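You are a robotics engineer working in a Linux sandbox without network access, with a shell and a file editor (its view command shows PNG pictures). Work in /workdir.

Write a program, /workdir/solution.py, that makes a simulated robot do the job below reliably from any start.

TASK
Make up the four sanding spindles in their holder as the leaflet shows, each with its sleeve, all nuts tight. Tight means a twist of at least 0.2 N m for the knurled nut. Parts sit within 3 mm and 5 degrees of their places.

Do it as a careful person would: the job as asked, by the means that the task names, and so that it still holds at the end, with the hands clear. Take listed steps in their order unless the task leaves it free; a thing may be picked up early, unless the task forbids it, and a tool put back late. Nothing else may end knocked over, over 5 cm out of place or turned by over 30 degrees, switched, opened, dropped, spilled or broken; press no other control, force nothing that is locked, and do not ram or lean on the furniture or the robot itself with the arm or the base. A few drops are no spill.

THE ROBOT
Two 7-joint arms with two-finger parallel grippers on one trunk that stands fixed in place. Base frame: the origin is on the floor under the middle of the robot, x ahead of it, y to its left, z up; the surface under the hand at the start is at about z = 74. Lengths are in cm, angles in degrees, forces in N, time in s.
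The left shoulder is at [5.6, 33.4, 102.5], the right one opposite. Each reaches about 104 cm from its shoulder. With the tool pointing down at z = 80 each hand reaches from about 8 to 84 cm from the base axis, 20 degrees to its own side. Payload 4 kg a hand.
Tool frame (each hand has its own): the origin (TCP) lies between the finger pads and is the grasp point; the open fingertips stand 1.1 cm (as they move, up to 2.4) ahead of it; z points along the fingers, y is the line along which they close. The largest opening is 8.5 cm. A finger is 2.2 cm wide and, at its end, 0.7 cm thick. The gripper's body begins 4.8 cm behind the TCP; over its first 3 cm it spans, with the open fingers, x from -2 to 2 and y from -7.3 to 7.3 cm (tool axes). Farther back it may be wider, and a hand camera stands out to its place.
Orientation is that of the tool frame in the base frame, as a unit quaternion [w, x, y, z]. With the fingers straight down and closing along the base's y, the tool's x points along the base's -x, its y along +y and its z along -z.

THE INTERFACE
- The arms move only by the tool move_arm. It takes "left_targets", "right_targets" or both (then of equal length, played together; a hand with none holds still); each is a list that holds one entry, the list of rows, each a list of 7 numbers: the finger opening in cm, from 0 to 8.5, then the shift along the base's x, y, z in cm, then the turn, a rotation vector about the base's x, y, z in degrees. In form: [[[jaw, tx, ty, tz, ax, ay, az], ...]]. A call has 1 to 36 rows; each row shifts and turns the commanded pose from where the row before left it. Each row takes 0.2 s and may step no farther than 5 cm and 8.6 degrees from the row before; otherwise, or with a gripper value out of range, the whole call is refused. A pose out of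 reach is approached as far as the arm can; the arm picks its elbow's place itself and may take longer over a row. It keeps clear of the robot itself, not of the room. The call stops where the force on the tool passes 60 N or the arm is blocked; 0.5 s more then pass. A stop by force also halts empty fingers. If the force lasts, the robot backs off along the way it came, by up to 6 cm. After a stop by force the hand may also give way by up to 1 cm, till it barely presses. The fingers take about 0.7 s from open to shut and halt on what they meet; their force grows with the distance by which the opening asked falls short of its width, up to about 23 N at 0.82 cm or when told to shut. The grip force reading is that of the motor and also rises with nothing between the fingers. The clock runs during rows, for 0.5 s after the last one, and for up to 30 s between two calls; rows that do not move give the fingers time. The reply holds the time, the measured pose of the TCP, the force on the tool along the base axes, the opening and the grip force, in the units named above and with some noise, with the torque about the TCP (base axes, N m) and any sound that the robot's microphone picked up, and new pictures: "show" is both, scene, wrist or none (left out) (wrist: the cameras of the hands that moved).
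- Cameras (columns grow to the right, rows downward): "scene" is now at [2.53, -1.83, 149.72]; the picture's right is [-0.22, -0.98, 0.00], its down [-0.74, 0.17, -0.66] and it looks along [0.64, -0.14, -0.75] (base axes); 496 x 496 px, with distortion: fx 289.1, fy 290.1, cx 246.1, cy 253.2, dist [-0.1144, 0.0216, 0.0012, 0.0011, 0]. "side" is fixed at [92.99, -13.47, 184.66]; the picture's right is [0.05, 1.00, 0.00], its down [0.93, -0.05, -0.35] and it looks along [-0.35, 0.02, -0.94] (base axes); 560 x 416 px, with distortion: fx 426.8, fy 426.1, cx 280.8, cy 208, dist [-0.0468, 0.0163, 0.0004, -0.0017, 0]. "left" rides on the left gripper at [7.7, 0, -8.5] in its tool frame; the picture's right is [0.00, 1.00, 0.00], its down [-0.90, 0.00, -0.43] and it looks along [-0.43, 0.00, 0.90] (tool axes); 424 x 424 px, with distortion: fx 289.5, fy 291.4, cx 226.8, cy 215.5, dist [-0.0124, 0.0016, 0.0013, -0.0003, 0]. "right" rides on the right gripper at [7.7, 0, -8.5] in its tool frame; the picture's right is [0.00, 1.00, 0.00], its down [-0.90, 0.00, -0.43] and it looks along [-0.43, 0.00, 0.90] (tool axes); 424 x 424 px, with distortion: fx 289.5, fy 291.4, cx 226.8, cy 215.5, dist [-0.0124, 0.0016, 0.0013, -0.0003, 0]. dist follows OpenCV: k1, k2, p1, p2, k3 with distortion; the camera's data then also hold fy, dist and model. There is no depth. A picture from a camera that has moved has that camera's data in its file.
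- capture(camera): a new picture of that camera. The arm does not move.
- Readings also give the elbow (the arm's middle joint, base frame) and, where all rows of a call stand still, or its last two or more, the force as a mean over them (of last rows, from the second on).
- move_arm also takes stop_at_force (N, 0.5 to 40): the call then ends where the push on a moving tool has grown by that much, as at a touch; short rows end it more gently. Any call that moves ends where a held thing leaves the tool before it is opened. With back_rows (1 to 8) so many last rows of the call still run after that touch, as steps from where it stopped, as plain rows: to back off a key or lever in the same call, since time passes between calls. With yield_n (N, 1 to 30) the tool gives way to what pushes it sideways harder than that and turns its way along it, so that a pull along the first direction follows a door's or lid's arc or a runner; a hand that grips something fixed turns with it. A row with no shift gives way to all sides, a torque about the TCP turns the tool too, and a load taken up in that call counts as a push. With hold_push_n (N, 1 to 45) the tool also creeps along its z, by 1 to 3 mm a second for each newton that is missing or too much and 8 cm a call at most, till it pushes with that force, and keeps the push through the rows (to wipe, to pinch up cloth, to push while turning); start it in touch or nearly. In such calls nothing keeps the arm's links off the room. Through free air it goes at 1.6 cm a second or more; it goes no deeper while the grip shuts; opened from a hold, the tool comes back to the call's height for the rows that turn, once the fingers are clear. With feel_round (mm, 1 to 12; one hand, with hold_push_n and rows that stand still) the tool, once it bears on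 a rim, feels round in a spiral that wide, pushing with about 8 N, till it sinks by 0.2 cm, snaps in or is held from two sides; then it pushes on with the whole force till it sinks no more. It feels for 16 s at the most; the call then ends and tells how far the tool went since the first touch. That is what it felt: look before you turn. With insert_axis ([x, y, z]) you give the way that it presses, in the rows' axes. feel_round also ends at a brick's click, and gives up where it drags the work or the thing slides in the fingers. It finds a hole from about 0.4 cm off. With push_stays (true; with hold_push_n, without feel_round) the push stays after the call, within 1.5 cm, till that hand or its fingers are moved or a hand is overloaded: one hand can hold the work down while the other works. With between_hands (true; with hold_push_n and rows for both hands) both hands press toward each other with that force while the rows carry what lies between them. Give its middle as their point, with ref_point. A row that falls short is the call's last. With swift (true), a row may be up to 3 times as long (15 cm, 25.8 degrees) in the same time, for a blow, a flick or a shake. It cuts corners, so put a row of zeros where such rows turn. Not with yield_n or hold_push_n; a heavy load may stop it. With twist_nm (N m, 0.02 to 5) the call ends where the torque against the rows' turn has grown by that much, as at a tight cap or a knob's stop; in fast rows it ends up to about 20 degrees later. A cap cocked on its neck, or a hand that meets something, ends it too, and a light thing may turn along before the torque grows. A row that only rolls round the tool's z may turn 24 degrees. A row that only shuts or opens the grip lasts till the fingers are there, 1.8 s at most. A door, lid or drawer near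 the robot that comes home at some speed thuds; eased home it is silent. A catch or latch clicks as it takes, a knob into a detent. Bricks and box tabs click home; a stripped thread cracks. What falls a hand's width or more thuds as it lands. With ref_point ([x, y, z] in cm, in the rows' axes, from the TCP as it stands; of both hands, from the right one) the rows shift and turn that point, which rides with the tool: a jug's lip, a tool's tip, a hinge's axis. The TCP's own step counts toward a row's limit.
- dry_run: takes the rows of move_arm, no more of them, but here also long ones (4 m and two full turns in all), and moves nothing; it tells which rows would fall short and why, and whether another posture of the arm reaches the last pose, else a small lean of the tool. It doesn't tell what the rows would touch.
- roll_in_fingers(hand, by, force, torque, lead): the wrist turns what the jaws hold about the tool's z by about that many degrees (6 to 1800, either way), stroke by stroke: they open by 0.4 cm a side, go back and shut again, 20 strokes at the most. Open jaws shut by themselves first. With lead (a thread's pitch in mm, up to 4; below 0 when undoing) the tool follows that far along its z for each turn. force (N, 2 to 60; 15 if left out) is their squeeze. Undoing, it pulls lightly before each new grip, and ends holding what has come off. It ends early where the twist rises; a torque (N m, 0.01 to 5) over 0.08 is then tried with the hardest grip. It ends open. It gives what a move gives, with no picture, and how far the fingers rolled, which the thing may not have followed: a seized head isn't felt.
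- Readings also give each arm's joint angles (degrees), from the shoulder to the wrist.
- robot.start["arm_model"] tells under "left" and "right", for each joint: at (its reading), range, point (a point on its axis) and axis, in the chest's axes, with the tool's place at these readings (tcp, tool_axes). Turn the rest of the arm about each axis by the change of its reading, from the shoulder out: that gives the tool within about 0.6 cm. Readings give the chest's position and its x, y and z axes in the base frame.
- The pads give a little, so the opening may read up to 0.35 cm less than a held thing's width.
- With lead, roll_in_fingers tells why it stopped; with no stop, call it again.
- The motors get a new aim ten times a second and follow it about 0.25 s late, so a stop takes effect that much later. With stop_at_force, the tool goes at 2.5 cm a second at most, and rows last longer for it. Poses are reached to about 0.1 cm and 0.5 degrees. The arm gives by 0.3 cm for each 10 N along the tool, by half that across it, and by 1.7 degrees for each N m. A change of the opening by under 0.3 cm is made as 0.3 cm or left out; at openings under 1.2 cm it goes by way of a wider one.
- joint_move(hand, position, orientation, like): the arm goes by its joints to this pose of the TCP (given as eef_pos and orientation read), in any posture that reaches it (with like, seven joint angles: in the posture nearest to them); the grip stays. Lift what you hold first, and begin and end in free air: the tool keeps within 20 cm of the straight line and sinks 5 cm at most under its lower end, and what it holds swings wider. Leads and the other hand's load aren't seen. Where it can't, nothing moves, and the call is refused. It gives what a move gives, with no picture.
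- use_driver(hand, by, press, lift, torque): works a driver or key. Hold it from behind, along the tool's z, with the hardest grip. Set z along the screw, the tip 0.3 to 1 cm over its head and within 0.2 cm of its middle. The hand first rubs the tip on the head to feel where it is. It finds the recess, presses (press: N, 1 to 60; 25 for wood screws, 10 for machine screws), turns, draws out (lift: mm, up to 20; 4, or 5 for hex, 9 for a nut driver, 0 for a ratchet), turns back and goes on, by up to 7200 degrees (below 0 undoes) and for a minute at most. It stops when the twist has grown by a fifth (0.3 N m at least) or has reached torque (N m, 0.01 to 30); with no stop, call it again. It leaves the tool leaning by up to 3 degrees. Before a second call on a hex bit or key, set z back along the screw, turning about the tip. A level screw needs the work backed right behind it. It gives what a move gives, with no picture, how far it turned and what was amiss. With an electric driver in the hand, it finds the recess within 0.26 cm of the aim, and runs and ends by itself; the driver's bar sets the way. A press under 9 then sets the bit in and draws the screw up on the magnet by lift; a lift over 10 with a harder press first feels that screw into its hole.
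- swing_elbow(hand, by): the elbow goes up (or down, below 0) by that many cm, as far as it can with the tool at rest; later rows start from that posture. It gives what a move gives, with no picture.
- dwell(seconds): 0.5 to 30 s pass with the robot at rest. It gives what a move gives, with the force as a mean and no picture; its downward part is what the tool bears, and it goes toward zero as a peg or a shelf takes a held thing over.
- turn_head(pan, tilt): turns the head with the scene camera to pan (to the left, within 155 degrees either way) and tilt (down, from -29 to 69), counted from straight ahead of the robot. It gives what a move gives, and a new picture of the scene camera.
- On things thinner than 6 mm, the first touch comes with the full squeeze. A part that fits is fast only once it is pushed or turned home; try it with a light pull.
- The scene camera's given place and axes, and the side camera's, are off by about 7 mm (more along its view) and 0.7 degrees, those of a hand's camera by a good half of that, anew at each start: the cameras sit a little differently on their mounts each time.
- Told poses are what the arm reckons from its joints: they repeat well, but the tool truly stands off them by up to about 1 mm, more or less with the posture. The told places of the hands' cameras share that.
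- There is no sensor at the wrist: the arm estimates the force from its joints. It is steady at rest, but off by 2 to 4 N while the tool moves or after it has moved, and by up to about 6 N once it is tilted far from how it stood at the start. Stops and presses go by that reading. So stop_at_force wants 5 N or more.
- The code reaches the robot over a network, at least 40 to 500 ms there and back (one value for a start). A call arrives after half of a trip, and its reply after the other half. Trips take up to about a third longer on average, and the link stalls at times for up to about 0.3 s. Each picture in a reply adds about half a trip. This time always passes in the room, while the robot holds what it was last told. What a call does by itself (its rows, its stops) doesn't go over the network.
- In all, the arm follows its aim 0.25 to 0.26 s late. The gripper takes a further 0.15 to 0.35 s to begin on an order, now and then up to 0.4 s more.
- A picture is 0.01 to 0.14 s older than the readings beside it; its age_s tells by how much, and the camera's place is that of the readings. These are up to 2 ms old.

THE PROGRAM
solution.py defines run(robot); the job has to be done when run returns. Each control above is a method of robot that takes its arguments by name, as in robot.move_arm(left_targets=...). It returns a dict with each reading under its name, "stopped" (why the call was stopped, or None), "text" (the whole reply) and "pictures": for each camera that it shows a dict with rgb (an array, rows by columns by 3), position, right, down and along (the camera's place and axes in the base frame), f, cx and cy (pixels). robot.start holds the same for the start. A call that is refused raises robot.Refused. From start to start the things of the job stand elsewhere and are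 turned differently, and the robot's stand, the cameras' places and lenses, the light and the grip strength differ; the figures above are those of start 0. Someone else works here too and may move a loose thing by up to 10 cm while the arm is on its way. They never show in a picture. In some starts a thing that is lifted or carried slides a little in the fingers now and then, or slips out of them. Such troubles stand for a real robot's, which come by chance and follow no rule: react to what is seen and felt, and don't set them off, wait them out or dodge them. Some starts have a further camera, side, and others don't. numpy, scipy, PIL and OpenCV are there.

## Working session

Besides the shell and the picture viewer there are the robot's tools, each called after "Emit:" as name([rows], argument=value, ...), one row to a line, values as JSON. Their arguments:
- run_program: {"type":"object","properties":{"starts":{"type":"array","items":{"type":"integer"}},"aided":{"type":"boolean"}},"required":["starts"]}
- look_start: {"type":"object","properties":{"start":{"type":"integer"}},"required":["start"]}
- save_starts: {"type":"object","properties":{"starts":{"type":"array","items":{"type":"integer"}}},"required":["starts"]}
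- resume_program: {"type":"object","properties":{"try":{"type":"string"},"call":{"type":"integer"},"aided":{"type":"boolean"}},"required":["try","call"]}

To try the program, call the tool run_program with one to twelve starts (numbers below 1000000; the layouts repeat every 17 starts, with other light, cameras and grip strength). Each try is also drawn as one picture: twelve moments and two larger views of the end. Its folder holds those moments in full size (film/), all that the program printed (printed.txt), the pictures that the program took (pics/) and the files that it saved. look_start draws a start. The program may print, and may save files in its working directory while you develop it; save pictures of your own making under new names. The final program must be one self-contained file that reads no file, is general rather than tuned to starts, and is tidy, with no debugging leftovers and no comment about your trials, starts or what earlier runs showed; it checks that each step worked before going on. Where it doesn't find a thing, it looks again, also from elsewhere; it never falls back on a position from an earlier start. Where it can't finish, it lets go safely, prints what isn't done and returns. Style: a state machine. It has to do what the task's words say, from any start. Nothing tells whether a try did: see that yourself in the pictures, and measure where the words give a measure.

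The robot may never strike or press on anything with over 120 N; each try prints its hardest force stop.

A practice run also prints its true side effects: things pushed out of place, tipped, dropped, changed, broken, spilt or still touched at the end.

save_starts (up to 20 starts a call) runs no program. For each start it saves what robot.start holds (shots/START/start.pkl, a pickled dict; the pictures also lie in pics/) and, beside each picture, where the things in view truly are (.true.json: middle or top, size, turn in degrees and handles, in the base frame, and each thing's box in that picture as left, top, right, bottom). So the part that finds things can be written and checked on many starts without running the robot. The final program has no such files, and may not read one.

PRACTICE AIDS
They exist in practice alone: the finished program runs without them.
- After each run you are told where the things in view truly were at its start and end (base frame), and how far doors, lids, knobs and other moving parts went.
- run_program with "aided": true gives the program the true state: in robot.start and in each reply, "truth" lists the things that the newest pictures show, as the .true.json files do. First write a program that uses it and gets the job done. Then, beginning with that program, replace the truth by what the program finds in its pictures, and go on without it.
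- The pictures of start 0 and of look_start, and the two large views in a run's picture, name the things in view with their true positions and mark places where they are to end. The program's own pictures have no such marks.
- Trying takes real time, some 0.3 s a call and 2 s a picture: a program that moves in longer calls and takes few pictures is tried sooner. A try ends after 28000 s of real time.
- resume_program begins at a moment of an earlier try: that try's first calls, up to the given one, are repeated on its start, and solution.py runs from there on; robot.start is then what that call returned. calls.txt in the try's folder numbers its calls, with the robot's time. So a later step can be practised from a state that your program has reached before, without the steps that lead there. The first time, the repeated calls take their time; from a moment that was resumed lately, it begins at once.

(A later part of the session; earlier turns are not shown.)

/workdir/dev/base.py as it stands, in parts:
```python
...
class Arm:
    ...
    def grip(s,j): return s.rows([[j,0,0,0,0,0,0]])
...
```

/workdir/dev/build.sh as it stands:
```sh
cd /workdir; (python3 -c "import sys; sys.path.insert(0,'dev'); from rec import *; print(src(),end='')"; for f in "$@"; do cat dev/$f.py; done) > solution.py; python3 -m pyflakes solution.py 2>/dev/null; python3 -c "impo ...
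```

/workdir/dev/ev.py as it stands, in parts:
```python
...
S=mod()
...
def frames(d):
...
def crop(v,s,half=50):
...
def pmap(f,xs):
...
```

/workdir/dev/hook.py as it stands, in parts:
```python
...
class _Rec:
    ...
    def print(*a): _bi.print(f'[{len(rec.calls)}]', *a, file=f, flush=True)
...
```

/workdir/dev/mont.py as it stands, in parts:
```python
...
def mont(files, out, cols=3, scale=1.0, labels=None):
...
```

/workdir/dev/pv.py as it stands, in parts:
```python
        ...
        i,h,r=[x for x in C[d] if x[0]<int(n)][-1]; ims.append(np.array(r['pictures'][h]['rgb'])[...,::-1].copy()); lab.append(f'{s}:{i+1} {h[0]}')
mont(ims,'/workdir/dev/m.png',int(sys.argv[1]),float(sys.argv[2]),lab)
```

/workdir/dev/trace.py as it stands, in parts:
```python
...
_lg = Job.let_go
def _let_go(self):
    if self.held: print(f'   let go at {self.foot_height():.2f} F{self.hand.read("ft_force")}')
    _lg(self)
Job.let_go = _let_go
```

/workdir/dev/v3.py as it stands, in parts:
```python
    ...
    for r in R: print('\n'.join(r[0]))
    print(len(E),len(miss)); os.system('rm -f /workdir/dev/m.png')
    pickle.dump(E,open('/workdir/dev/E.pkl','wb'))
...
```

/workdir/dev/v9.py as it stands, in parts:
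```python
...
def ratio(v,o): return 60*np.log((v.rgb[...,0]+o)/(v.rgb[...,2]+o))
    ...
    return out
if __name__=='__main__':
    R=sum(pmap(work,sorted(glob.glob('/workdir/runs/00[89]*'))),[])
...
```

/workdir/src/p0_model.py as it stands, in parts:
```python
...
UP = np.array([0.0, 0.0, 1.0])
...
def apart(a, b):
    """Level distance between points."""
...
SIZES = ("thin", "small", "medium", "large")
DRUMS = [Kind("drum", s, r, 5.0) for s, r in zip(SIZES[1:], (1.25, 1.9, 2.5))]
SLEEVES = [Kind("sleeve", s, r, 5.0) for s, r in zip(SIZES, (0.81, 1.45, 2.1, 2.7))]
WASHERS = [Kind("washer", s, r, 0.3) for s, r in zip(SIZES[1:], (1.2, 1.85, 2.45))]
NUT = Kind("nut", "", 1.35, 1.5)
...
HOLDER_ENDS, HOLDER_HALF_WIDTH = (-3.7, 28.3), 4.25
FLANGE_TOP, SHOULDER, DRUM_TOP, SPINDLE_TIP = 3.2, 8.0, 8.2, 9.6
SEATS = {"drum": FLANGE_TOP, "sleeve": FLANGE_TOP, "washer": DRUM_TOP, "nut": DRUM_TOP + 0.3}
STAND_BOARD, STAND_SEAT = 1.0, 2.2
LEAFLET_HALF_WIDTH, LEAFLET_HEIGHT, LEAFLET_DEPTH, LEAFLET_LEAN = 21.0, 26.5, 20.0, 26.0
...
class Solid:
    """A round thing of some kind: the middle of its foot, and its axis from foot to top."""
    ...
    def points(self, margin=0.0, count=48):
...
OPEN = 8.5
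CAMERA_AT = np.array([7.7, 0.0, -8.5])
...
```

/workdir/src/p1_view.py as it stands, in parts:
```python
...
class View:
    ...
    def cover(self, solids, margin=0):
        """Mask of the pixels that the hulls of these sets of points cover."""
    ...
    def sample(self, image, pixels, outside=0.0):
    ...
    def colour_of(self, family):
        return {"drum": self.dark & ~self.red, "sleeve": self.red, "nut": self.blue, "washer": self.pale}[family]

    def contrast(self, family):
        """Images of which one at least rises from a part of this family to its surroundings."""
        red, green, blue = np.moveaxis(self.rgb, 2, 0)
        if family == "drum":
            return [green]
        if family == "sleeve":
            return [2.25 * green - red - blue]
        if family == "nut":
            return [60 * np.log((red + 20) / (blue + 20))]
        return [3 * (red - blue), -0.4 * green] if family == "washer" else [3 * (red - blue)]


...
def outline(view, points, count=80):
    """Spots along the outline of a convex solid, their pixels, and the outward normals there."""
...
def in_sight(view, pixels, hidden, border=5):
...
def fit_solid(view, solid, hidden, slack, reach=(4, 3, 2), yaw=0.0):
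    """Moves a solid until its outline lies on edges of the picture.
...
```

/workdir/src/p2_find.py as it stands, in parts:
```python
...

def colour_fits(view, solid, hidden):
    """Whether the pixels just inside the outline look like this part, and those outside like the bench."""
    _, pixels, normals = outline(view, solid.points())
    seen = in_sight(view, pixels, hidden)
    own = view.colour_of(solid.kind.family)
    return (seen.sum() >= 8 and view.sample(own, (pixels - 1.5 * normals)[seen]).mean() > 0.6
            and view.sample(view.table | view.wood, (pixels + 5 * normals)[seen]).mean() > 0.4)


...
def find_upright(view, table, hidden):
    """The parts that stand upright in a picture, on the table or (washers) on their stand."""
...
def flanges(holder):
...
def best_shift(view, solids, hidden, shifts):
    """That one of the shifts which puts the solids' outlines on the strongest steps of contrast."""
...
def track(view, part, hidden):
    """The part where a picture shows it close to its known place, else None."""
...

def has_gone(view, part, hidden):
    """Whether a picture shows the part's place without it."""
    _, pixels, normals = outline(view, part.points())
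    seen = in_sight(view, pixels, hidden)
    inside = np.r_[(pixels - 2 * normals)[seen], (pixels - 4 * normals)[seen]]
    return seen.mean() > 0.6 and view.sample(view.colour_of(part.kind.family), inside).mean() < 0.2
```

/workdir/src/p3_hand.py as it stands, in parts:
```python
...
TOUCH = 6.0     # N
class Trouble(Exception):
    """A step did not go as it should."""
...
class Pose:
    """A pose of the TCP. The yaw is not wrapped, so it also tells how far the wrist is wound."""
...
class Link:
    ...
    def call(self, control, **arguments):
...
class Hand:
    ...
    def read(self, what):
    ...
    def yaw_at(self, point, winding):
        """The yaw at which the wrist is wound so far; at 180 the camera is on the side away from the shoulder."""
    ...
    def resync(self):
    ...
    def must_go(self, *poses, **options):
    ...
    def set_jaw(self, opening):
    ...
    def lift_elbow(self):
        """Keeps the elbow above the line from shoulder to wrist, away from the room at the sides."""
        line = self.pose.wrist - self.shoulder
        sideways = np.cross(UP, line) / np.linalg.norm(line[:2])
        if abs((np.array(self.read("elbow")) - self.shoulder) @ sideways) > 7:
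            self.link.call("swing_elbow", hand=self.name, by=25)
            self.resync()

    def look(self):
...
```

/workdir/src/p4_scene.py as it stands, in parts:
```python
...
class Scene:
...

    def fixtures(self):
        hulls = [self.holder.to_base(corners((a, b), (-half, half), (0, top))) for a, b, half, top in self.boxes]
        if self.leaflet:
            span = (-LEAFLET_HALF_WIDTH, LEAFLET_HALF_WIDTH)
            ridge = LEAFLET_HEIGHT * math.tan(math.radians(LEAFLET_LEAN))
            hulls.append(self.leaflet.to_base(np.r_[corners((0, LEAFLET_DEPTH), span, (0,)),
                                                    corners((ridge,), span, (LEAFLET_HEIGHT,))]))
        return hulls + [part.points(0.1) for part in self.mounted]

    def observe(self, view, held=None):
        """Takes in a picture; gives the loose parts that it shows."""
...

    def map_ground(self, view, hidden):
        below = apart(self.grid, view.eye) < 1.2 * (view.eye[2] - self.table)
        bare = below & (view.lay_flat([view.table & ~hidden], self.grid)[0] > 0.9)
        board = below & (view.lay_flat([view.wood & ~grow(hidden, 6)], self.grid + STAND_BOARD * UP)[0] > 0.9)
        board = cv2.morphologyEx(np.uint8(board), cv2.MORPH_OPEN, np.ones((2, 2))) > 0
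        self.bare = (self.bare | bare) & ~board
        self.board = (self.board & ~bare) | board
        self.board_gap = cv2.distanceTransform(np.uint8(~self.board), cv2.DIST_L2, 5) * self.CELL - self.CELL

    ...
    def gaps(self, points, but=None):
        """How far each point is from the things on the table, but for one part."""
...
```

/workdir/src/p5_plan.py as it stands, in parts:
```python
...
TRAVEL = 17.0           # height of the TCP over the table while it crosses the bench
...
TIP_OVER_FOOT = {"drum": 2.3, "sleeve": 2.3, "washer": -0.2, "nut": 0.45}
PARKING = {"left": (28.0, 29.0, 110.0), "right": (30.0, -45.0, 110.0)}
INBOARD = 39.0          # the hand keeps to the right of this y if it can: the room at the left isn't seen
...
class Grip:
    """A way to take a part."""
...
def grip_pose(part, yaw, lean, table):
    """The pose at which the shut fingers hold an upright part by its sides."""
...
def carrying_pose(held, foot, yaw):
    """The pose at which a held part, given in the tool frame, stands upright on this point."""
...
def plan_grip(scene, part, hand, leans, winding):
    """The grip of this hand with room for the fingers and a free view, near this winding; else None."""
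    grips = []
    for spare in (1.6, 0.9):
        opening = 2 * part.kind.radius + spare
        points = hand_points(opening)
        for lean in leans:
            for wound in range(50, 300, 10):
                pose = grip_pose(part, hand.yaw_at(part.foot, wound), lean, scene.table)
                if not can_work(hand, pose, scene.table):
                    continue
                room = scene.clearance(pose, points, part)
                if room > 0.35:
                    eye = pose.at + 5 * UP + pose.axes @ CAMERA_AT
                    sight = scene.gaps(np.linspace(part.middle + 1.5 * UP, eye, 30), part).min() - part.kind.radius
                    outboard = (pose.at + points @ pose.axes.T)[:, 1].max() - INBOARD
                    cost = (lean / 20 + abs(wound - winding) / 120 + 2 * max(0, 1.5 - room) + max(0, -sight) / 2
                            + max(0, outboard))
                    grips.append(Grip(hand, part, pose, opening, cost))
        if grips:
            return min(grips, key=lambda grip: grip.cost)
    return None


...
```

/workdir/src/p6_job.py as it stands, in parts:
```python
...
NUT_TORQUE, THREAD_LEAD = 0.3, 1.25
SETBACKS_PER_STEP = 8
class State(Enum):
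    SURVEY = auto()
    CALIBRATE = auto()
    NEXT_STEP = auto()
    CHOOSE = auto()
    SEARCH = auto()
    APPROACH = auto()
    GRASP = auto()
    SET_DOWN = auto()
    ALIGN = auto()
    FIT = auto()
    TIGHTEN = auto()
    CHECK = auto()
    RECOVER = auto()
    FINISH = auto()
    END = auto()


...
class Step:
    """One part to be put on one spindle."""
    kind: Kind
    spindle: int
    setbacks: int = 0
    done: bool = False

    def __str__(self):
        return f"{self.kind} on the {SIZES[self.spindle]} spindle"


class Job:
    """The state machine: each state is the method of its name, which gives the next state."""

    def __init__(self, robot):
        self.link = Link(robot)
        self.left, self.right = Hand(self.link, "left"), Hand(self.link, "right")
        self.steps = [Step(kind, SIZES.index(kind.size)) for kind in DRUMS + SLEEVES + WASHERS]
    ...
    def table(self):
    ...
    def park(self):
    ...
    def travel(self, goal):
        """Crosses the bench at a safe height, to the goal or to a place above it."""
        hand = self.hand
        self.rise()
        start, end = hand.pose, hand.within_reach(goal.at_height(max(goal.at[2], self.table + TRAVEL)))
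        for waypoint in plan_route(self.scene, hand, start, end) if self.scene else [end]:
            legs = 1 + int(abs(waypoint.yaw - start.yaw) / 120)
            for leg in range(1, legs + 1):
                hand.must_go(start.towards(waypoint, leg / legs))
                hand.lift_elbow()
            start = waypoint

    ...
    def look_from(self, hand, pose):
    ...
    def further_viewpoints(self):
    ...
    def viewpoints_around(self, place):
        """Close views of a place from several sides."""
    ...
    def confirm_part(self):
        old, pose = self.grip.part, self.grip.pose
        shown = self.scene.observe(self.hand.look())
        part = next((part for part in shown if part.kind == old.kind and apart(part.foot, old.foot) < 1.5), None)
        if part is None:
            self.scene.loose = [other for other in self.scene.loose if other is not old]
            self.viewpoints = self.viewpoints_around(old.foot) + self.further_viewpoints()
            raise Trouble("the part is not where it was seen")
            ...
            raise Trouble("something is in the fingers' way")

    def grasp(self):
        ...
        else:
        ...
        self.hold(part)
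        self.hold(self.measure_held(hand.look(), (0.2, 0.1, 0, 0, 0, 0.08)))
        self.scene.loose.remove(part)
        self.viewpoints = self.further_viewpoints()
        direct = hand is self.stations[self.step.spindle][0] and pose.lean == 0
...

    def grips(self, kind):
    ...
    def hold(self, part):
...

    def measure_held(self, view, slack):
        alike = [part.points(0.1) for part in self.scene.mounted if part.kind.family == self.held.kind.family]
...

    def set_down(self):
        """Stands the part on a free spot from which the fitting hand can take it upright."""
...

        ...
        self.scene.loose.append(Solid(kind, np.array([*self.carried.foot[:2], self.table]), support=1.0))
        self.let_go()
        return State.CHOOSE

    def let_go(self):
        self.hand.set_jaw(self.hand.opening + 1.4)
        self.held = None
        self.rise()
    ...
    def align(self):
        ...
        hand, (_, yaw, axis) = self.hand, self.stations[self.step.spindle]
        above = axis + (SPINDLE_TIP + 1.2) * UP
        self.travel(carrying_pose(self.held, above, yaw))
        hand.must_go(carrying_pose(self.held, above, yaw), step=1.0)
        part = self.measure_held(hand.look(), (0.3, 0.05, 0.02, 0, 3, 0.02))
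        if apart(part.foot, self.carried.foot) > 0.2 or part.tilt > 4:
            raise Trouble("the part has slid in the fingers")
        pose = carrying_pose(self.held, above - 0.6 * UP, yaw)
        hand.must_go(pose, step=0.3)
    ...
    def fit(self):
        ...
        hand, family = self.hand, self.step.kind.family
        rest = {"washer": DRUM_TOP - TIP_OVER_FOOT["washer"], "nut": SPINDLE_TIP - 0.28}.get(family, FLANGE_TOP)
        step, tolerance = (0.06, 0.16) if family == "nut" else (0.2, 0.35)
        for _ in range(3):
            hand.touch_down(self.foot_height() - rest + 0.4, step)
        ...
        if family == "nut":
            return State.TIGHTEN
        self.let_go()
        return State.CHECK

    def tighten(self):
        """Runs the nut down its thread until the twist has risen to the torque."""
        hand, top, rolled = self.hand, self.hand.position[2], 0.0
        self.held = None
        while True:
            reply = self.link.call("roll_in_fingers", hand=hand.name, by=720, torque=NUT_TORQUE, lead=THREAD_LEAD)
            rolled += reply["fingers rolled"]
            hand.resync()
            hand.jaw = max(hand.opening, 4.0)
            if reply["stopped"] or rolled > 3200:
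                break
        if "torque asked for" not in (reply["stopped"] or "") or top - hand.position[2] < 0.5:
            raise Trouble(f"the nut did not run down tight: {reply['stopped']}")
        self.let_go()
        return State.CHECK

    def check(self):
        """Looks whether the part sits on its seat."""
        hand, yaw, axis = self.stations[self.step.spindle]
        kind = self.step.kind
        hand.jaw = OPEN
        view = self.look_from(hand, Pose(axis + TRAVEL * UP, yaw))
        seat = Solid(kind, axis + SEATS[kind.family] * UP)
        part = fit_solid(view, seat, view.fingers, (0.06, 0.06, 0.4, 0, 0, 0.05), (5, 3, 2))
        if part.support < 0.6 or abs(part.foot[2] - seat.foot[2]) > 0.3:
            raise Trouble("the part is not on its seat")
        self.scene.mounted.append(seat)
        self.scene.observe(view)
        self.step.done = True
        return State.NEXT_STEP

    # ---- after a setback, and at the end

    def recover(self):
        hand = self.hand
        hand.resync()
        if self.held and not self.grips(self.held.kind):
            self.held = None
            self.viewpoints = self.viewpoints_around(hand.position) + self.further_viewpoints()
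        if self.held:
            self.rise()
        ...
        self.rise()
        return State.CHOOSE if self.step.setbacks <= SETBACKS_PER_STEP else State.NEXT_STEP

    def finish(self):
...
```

View /workdir/runs/009_start9/film.png

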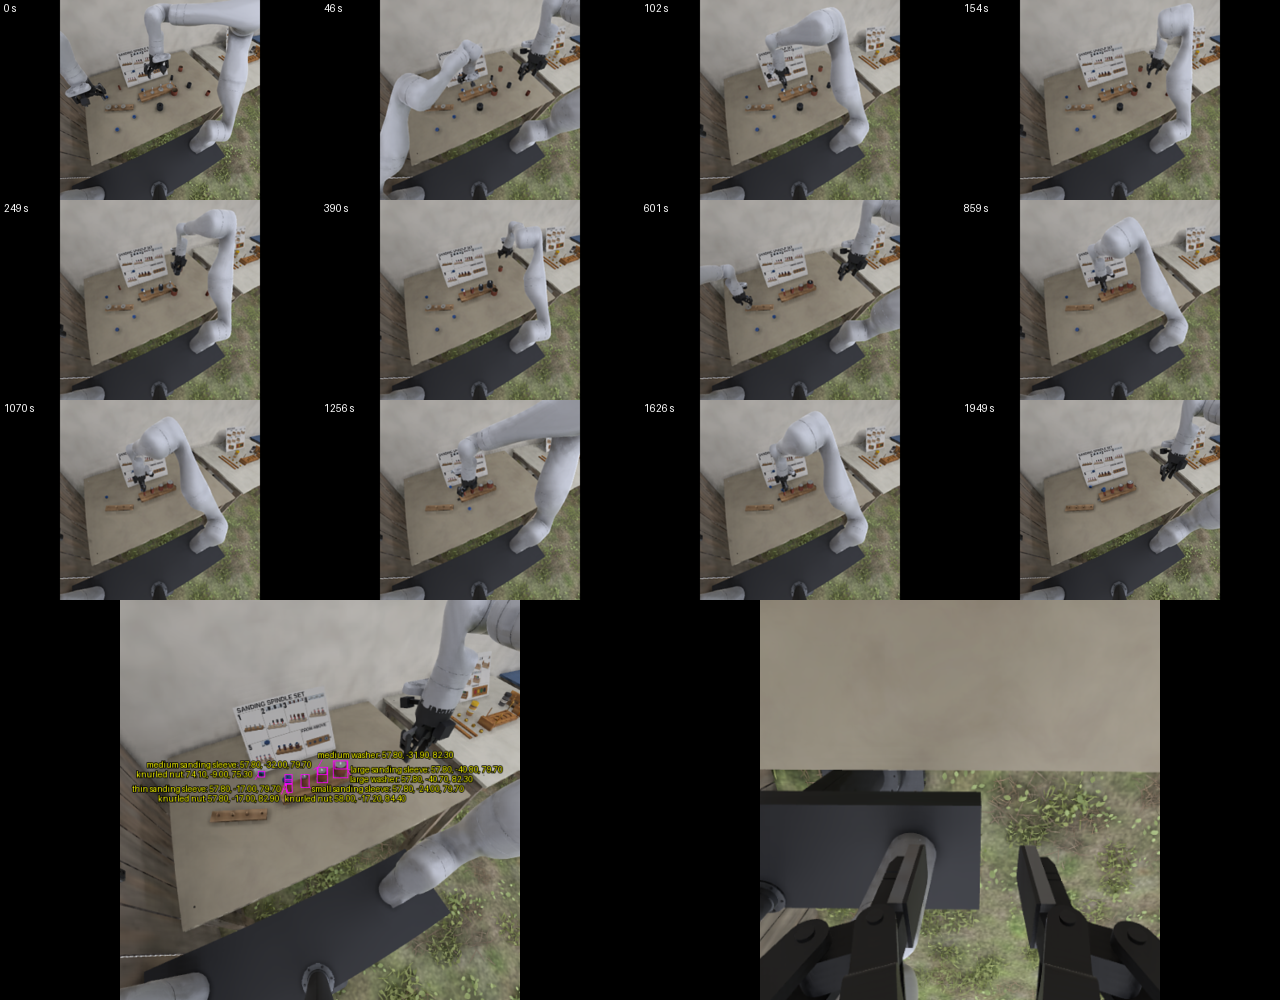

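```bash
cd /workdir && python3 - <<'E'
def sub(p,*pairs):
    s=open(p).read()
    for a,b in pairs:
        assert s.count(a)==1,(p,a,s.count(a)); s=s.replace(a,b)
    open(p,'w').write(s)
open('dev/ed.py','w').write('''def sub(p,*pairs):
    p='/workdir/src/'+p; s=open(p).read()
    for a,b in pairs:
        if isinstance(a,tuple):
            i=s.index(a[0]); j=s.index(a[1],i) if a[1] else len(s); s=s[:i]+b+s[j:]
        else:
            assert s.count(a)==1,(p,a,s.count(a)); s=s.replace(a,b)
    open(p,'w').write(s)
''')
import sys; sys.path.insert(0,'dev'); from ed import sub
sub('p0_model.py',('''FLANGE_TOP, SHOULDER, DRUM_TOP, SPINDLE_TIP = 3.2, 8.0, 8.2, 9.6
SEATS = {"drum": FLANGE_TOP, "sleeve": FLANGE_TOP, "washer": DRUM_TOP, "nut": DRUM_TOP + 0.3}
''','''FLANGE_TOP, DRUM_TOP, SPINDLE_TIP = 3.2, 8.2, 9.6
THREAD_RUN = 0.82       # from where a nut meets the thread to its seat
'''))
sub('p1_view.py',('''            return [60 * np.log((red + 20) / (blue + 20))]
''','''            ratio = 60 * np.log((red + 10) / (blue + 10))     # cut off, so that a wall in shade counts like the top
            return [np.maximum(ratio - np.median(ratio[self.table]), -27)]
'''),
('''"nut": self.blue, "washer": self.pale}[family]''','''"washer": self.pale,
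                "nut": self.blue | self.dark & (self.warmth < -0.25)}[family]'''))
sub('p2_find.py',('''    own = view.colour_of(solid.kind.family)
    return (seen.sum() >= 8 and view.sample(own, (pixels - 1.5 * normals)[seen]).mean() > 0.6
            and view.sample(view.table | view.wood, (pixels + 5 * normals)[seen]).mean() > 0.4)
''','''    outside = np.r_[(pixels + 5 * normals)[seen], (pixels + 12 * normals)[seen]]
    return (seen.sum() >= 8 and own_colour(view, solid, hidden) > 0.6
            and view.sample(view.table | view.wood, outside).mean() > 0.33)
'''),
('''def colour_fits(''','''def own_colour(view, solid, hidden):
    """The share of the pixels just inside the visible outline that have this part's colour."""
    _, pixels, normals = outline(view, solid.points())
    inside = (pixels - 1.75 * normals)[in_sight(view, pixels, hidden)]
    return view.sample(view.colour_of(solid.kind.family), inside).mean() if len(inside) else 0.0


def colour_fits('''),
(('def has_gone',None),'''def has_gone(view, part, hidden):
    """Whether a picture shows the part's place without it."""
    seen = in_sight(view, outline(view, part.points())[1], hidden)
    return seen.mean() > 0.6 and own_colour(view, replace(part, grown=-0.15), hidden) < 0.2


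def find_on_spindle(view, seat, rise, hidden):
    """The part, if it shows on its seat or up to `rise` above it."""
    shift = best_shift(view, [seat], hidden, np.arange(0, rise, 0.1)[:, None] * UP)
    for foot, play, tilt in ((seat.foot, 0.06, 0), (seat.foot + shift, 0.2, 8)):
        part = fit_solid(view, replace(seat, foot=foot), hidden, (play, play, 0.3, tilt, tilt, 0.05))
        if part.support > 0.6 and own_colour(view, part, hidden) > 0.5:
            return part
    return None
'''))
sub('p3_hand.py',('''        """Keeps the elbow above the line from shoulder to wrist, away from the room at the sides."""
        line = self.pose.wrist - self.shoulder
        sideways = np.cross(UP, line) / np.linalg.norm(line[:2])
        if abs((np.array(self.read("elbow")) - self.shoulder) @ sideways) > 7:
''','''        """Keeps the elbow above the line from shoulder to wrist; most strictly where it would stand out."""
        line, elbow = self.pose.wrist - self.shoulder, np.array(self.read("elbow")) - self.shoulder
        outwards = self.side * elbow @ np.cross(UP, line) / np.linalg.norm(line[:2])
        if abs(outwards) > 7 or outwards > 3 and self.side * elbow[1] > -3:
'''))
sub('p4_scene.py',('''    def fixtures(self):''','''    def alike(self, kind):
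        """The mounted parts that have the colour of this kind."""
        return [part.points(0.1) for part in self.mounted if part.kind.family == kind.family]

    def fixtures(self):'''))
sub('p5_plan.py',('"left": (28.0, 29.0, 110.0)','"left": (38.0, 25.0, 102.0)'),
('''                    eye = pose.at + 5 * UP + pose.axes @ CAMERA_AT
                    sight = scene.gaps(np.linspace(part.middle + 1.5 * UP, eye, 30), part).min() - part.kind.radius
''','''                    eyes = pose.at + pose.axes @ CAMERA_AT + np.outer([0, 6], UP)
                    rays = np.linspace([part.middle + UP] * 2, eyes, 30).reshape(-1, 3)
                    sight = scene.gaps(rays, part).min() - part.kind.radius
'''),("max(0, -sight) / 2","max(0, -sight)"))
sub('p6_job.py',
('''    CHECK = auto()
''','''    CHECK = auto()
    RESEAT = auto()
'''),
('''    setbacks: int = 0
    done: bool = False
''','''    setbacks: int = 0
    offered: bool = False       # a part has been over the spindle, and may be on it
    tight: bool = False
    done: bool = False
'''),
('''{SIZES[self.spindle]} spindle"
''','''{SIZES[self.spindle]} spindle"

    @property
    def seat(self):
        """The height of the seated part's foot over the table."""
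        if self.kind is NUT:
            return DRUM_TOP + (WASHERS[0].height if self.spindle else 0.0)
        return DRUM_TOP if self.kind.family == "washer" else FLANGE_TOP
'''),
('''            legs = 1 + int(abs(waypoint.yaw - start.yaw) / 120)
''','''            stride = 1 if hand is self.left else 2
            legs = 1 + int(max(abs(waypoint.yaw - start.yaw) / 60, apart(waypoint.at, start.at) / 20) / stride)
'''),
('''        self.hold(self.measure_held(hand.look(), (0.2, 0.1, 0, 0, 0, 0.08)))
        self.scene.loose.remove(part)
''','''        self.scene.forget(part)
        self.hold(self.measure_held(hand.look(), self.carried, (0.2, 0.1, 0, 0, 0, 0.08)))
'''),
('''            self.scene.loose = [other for other in self.scene.loose if other is not old]
''','''            self.scene.forget(old)
'''),
(('    def measure_held','    def set_down'),'''    def measure_held(self, view, guess, slack):
        hidden = view.fingers | view.cover(self.scene.alike(guess.kind))
        part = fit_solid(view, guess, hidden, slack, (6, 3, 2), self.hand.pose.yaw)
        if part.support < 0.6:
            raise Trouble("the part does not sit in the fingers as it should")
        return part

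    def follow_slide(self, view):
        """Measures how far the held part has slid down in the fingers, and takes that into account."""
        known = self.carried
        slide = best_shift(view, [known], view.fingers, np.arange(0.1, -2, -0.05)[:, None] * UP)
        part = self.measure_held(view, replace(known, foot=known.foot + slide), (0.04, 0.04, 0.2, 0, 1.5, 0.02))
        slid = known.foot[2] - part.foot[2]
        if part.tilt > 3:
            self.hold(part)
            raise Trouble("the part has turned in the fingers")
        if slid > 0.25:
            self.hold(replace(known, foot=known.foot - slid * UP))
        return slid

'''),
(('        part = self.measure_held(hand.look(), (0.3','        pose = carrying_pose(self.held, above - 0.6'),'''        if self.follow_slide(hand.look()) > (1.5 if self.step.kind.height > 2 else 0.25):
            raise Trouble("the part has slid too far in the fingers")
'''),
('''        above = axis + (SPINDLE_TIP + 1.2) * UP
        self.travel(carrying_pose(self.held, above, yaw))
''','''        above = axis + (SPINDLE_TIP + 1.6) * UP
        self.step.offered = True
        self.travel(carrying_pose(self.held, above, yaw))
'''),
("above - 0.6 * UP","above - 1.0 * UP"),
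(('        rest = {"washer"','        for _ in range(3)'),'''        over_seat, tolerance, step = {"washer": (0.2, 0.3, 0.15), "nut": (THREAD_RUN, 0.16, 0.06)}.get(family, (0, 1.5, 0.2))
        rest = self.step.seat + over_seat
'''),
(('    def tighten','    # ---- after a setback'),'''    def tighten(self):
        """Runs the nut down its thread until the twist has risen to the torque."""
        hand, self.held = self.hand, None
        for _ in range(5):
            reply = self.link.call("roll_in_fingers", hand=hand.name, by=720, torque=NUT_TORQUE, lead=THREAD_LEAD)
            if reply["stopped"]:
                break
        self.step.tight = "torque asked for" in (reply["stopped"] or "")
        hand.resync()
        self.let_go(self.step.kind)
        hand.lift_elbow()
        return State.CHECK

    def check(self):
        """Looks whether the part sits on its seat; if none shows, also from two other sides."""
        step = self.step
        hand, yaw, axis = self.stations[step.spindle]
        seat = Solid(step.kind, axis + step.seat * UP)
        hand.jaw = OPEN
        for other_yaw in (yaw, hand.yaw_at(axis, 185), hand.yaw_at(axis, 130)):
            view = self.look_from(hand, Pose(axis + TRAVEL * UP, other_yaw))
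            hidden = view.fingers | view.cover(self.scene.alike(step.kind))
            if part := find_on_spindle(view, seat, SPINDLE_TIP + 0.3 - step.seat, hidden):
                break
        else:
            step.offered = step.tight = False
            return State.CHOOSE
        if part.foot[2] - seat.foot[2] > 0.3 or part.tilt > 5 or step.kind is NUT and not step.tight:
            self.grip = Grip(hand, part, grip_pose(part, yaw, 0, self.table), 2 * step.kind.radius + 1.6)
            return State.RESEAT
        self.scene.mounted.append(seat)
        self.scene.observe(view)
        step.done = True
        return State.NEXT_STEP

    def reseat(self):
        """Takes hold of a part that hangs on its spindle, to lift or unscrew it and put it on anew."""
        hand, step = self.hand, self.step
        print(f"{step}: not home yet")
        step.setbacks += 1
        if step.setbacks > SETBACKS_PER_STEP:
            return State.NEXT_STEP
        hand.jaw = self.grip.opening
        self.travel(self.grip.pose)
        if step.kind is not NUT:
            return State.GRASP
        hand.must_go(self.grip.pose, step=0.5, stop_at_force=1.5 * TOUCH)
        if step.setbacks % 2:
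            return State.TIGHTEN
        step.tight = False
        for _ in range(2):
            if self.link.call("roll_in_fingers", hand=hand.name, by=-1440, lead=-THREAD_LEAD)["stopped"]:
                break
        hand.resync()
        hand.set_jaw(0.0)
        if not self.grips(NUT):
            raise Trouble("the nut is not in the fingers")
        pose = hand.pose
        self.hold(Solid(NUT, pose.at + self.grip.part.foot - self.grip.pose.at))
        return State.SET_DOWN

'''),
('''    def let_go(self):
        self.hand.set_jaw(self.hand.opening + 1.4)
''','''    def let_go(self, kind):
        self.hand.set_jaw(2 * kind.radius + 1.4)
'''),
('''        self.let_go()
        return State.CHOOSE''','''        self.let_go(kind)
        self.step.offered = False
        return State.CHOOSE'''),
('''            return State.TIGHTEN
        self.let_go()''','''            return State.TIGHTEN
        self.let_go(self.step.kind)'''),
('''            self.let_go()
        self.park()''','''            self.let_go(self.held.kind)
        self.park()'''),
('''        return State.CHOOSE if self.step.setbacks <= SETBACKS_PER_STEP else State.NEXT_STEP
''','''        if self.step.setbacks > SETBACKS_PER_STEP:
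            return State.NEXT_STEP
        return State.CHECK if self.step.offered else State.CHOOSE
'''),
('''        self.step.offered = True
        self.travel(carrying_pose(self.held, above, yaw))
''','''        self.travel(carrying_pose(self.held, above, yaw))
        self.step.offered = True
'''),
('''            self.viewpoints = self.viewpoints_around(hand.position) + self.further_viewpoints()
''','''            self.step.offered |= apart(hand.position, self.stations[self.step.spindle][2]) < 6
            self.viewpoints = self.viewpoints_around(hand.position) + self.further_viewpoints()
'''),
)
sub('p4_scene.py',('''    def map_ground(''','''    def forget(self, part):
        self.loose = [other for other in self.loose if other is not part]

    def map_ground('''))
s=open('dev/trace.py').read()
s=s.replace("def _let_go(self):","def _let_go(self, k):").replace("_lg(self)","_lg(self, k)")
s+='''
_fos = find_on_spindle
def find_on_spindle(view, seat, *a):
    p = _fos(view, seat, *a)
    print('   on spindle', p and f'{p.foot - seat.foot} tilt {p.tilt:.0f} s{p.support:.2f} v{p.visible:.2f}'); return p
'''
open('dev/trace.py','w').write(s)
E
cat > dev/v10.py <<'E'
# on-spindle check, slides and loose detection on recorded pictures
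from ev import *
def work(d):
    P=[];miss=[];out=[];n=0
    for v,sc in frames(d):
        F=S.flanges(sc.holder); k=min(range(4),key=lambda k:S.apart(F[k].foot,v.tcp))
        if v.g<1.5 and S.apart(F[k].foot,v.tcp)<.5 and 88<v.tcp[2]<91.6:
            for kind in [S.SLEEVES[k],S.NUT]+([S.DRUMS[k-1],S.WASHERS[k-1]] if k else []):
                st=S.Step(kind,k); seat=S.Solid(kind,F[k].foot+(st.seat-3.2)*S.UP)
                here=[m.kind.family for m in sc.mounted if S.apart(m.foot,seat.foot)<.6]; order=['drum','sleeve','washer','nut']
                if any(order.index(f)>order.index(kind.family) for f in here) or here.count('nut')>1: continue
                hid=v.fingers|v.cover([m.points(.1) for m in sc.mounted if m.kind.family==kind.family and S.apart(m.foot,seat.foot)>.6])
                p=S.find_on_spindle(v,seat,9.9-st.seat,hid)
                if bool(p)!=(kind.family in here): out.append(f'{d[-7:]} {v.i} {st} wrong {p}'); miss.append((crop(v,seat),f'{v.i} {kind}'))
                elif p: P.append((kind.family,p.foot[2]-seat.foot[2],p.support,S.own_colour(v,p,hid),p.tilt))
        held=[s for s in v.T if s.where=='held']
        hid=v.fingers|v.cover(sc.fixtures(),1)|v.cover([s.points(.4) for s in held]); got=set()
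        for s in S.find_upright(v,sc.table,hid):
            t=min(v.T,key=lambda t:S.apart(t.foot,s.foot),default=None)
            if t and S.apart(t.foot,s.foot)<.7 and t.kind==s.kind: got.add(id(t)); n+=1
            else: out.append(f'{d[-7:]} {v.i} false {s.kind} {s.foot} g{s.grown:.2f} s{s.support:.2f} v{s.visible:.2f}'); miss.append((crop(v,s),f'{v.i} F {s.kind}'))
        for t in v.T:
            if t.where=='loose' and id(t) not in got and t.t['tilt']<3 and S.apart(t.foot,v.tcp)<3 and v.g<1.5:
                ok=S.track(v,t,v.fingers); out.append(f'{d[-7:]} {v.i} missed {t.kind} tracked {bool(ok)}')
                if not ok: miss.append((crop(v,t),f'{v.i} M {t.kind}'))
    return P,miss,out,n
if __name__=='__main__':
    R=pmap(work,sorted(sum((glob.glob('/workdir/runs/'+a) for a in sys.argv[1:]),[]))); P=sum((r[0] for r in R),[]); miss=sum((r[1] for r in R),[])
    print('\n'.join(l for r in R for l in r[2] if 'True' not in l)[:5000]); print('found',sum(r[3] for r in R),'tracked only',sum('True' in l for r in R for l in r[2]))
    for f in ('drum','sleeve','washer','nut'):
        A=np.array([p[1:] for p in P if p[0]==f])
        if len(A): print(f,len(A),'dz',np.percentile(A[:,0],[0,50,100]),'sup',np.percentile(A[:,1],[0,50]),'col',np.percentile(A[:,2],[0,50]),'tilt',A[:,3].max())
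    os.system('rm -f /workdir/dev/m.png')
    if miss: mont([m[0] for m in miss[:40]],'/workdir/dev/m.png',8,1.6,[m[1] for m in miss[:40]])
E
time python3 dev/v10.py '009*'
```

```text
found 649 tracked only 0
drum 9 dz [-0.04  0.1   0.18] sup [0.97 1.  ] col [0.83 0.96] tilt 0.0
sleeve 12 dz [-0.02  0.09  0.22] sup [0.88 1.  ] col [0.86 1.  ] tilt 0.0
washer 9 dz [-0.16 -0.07  0.12] sup [0.65 0.8 ] col [0.59 0.75] tilt 0.0
nut 8 dz [-0.07  0.06  0.16] sup [0.8  0.95] col [0.61 0.7 ] tilt 0.0
real	0m16.413s
user	0m24.508s
sys	0m1.497s
```

```bash
cd /workdir && sed -i 's/if part.foot\[2\] - seat.foot\[2\] > 0.3 or/if part.foot[2] - seat.foot[2] > 0.35 or/' src/p6_job.py && sh dev/build.sh trace hook
```

```text
1453 solution.py
```

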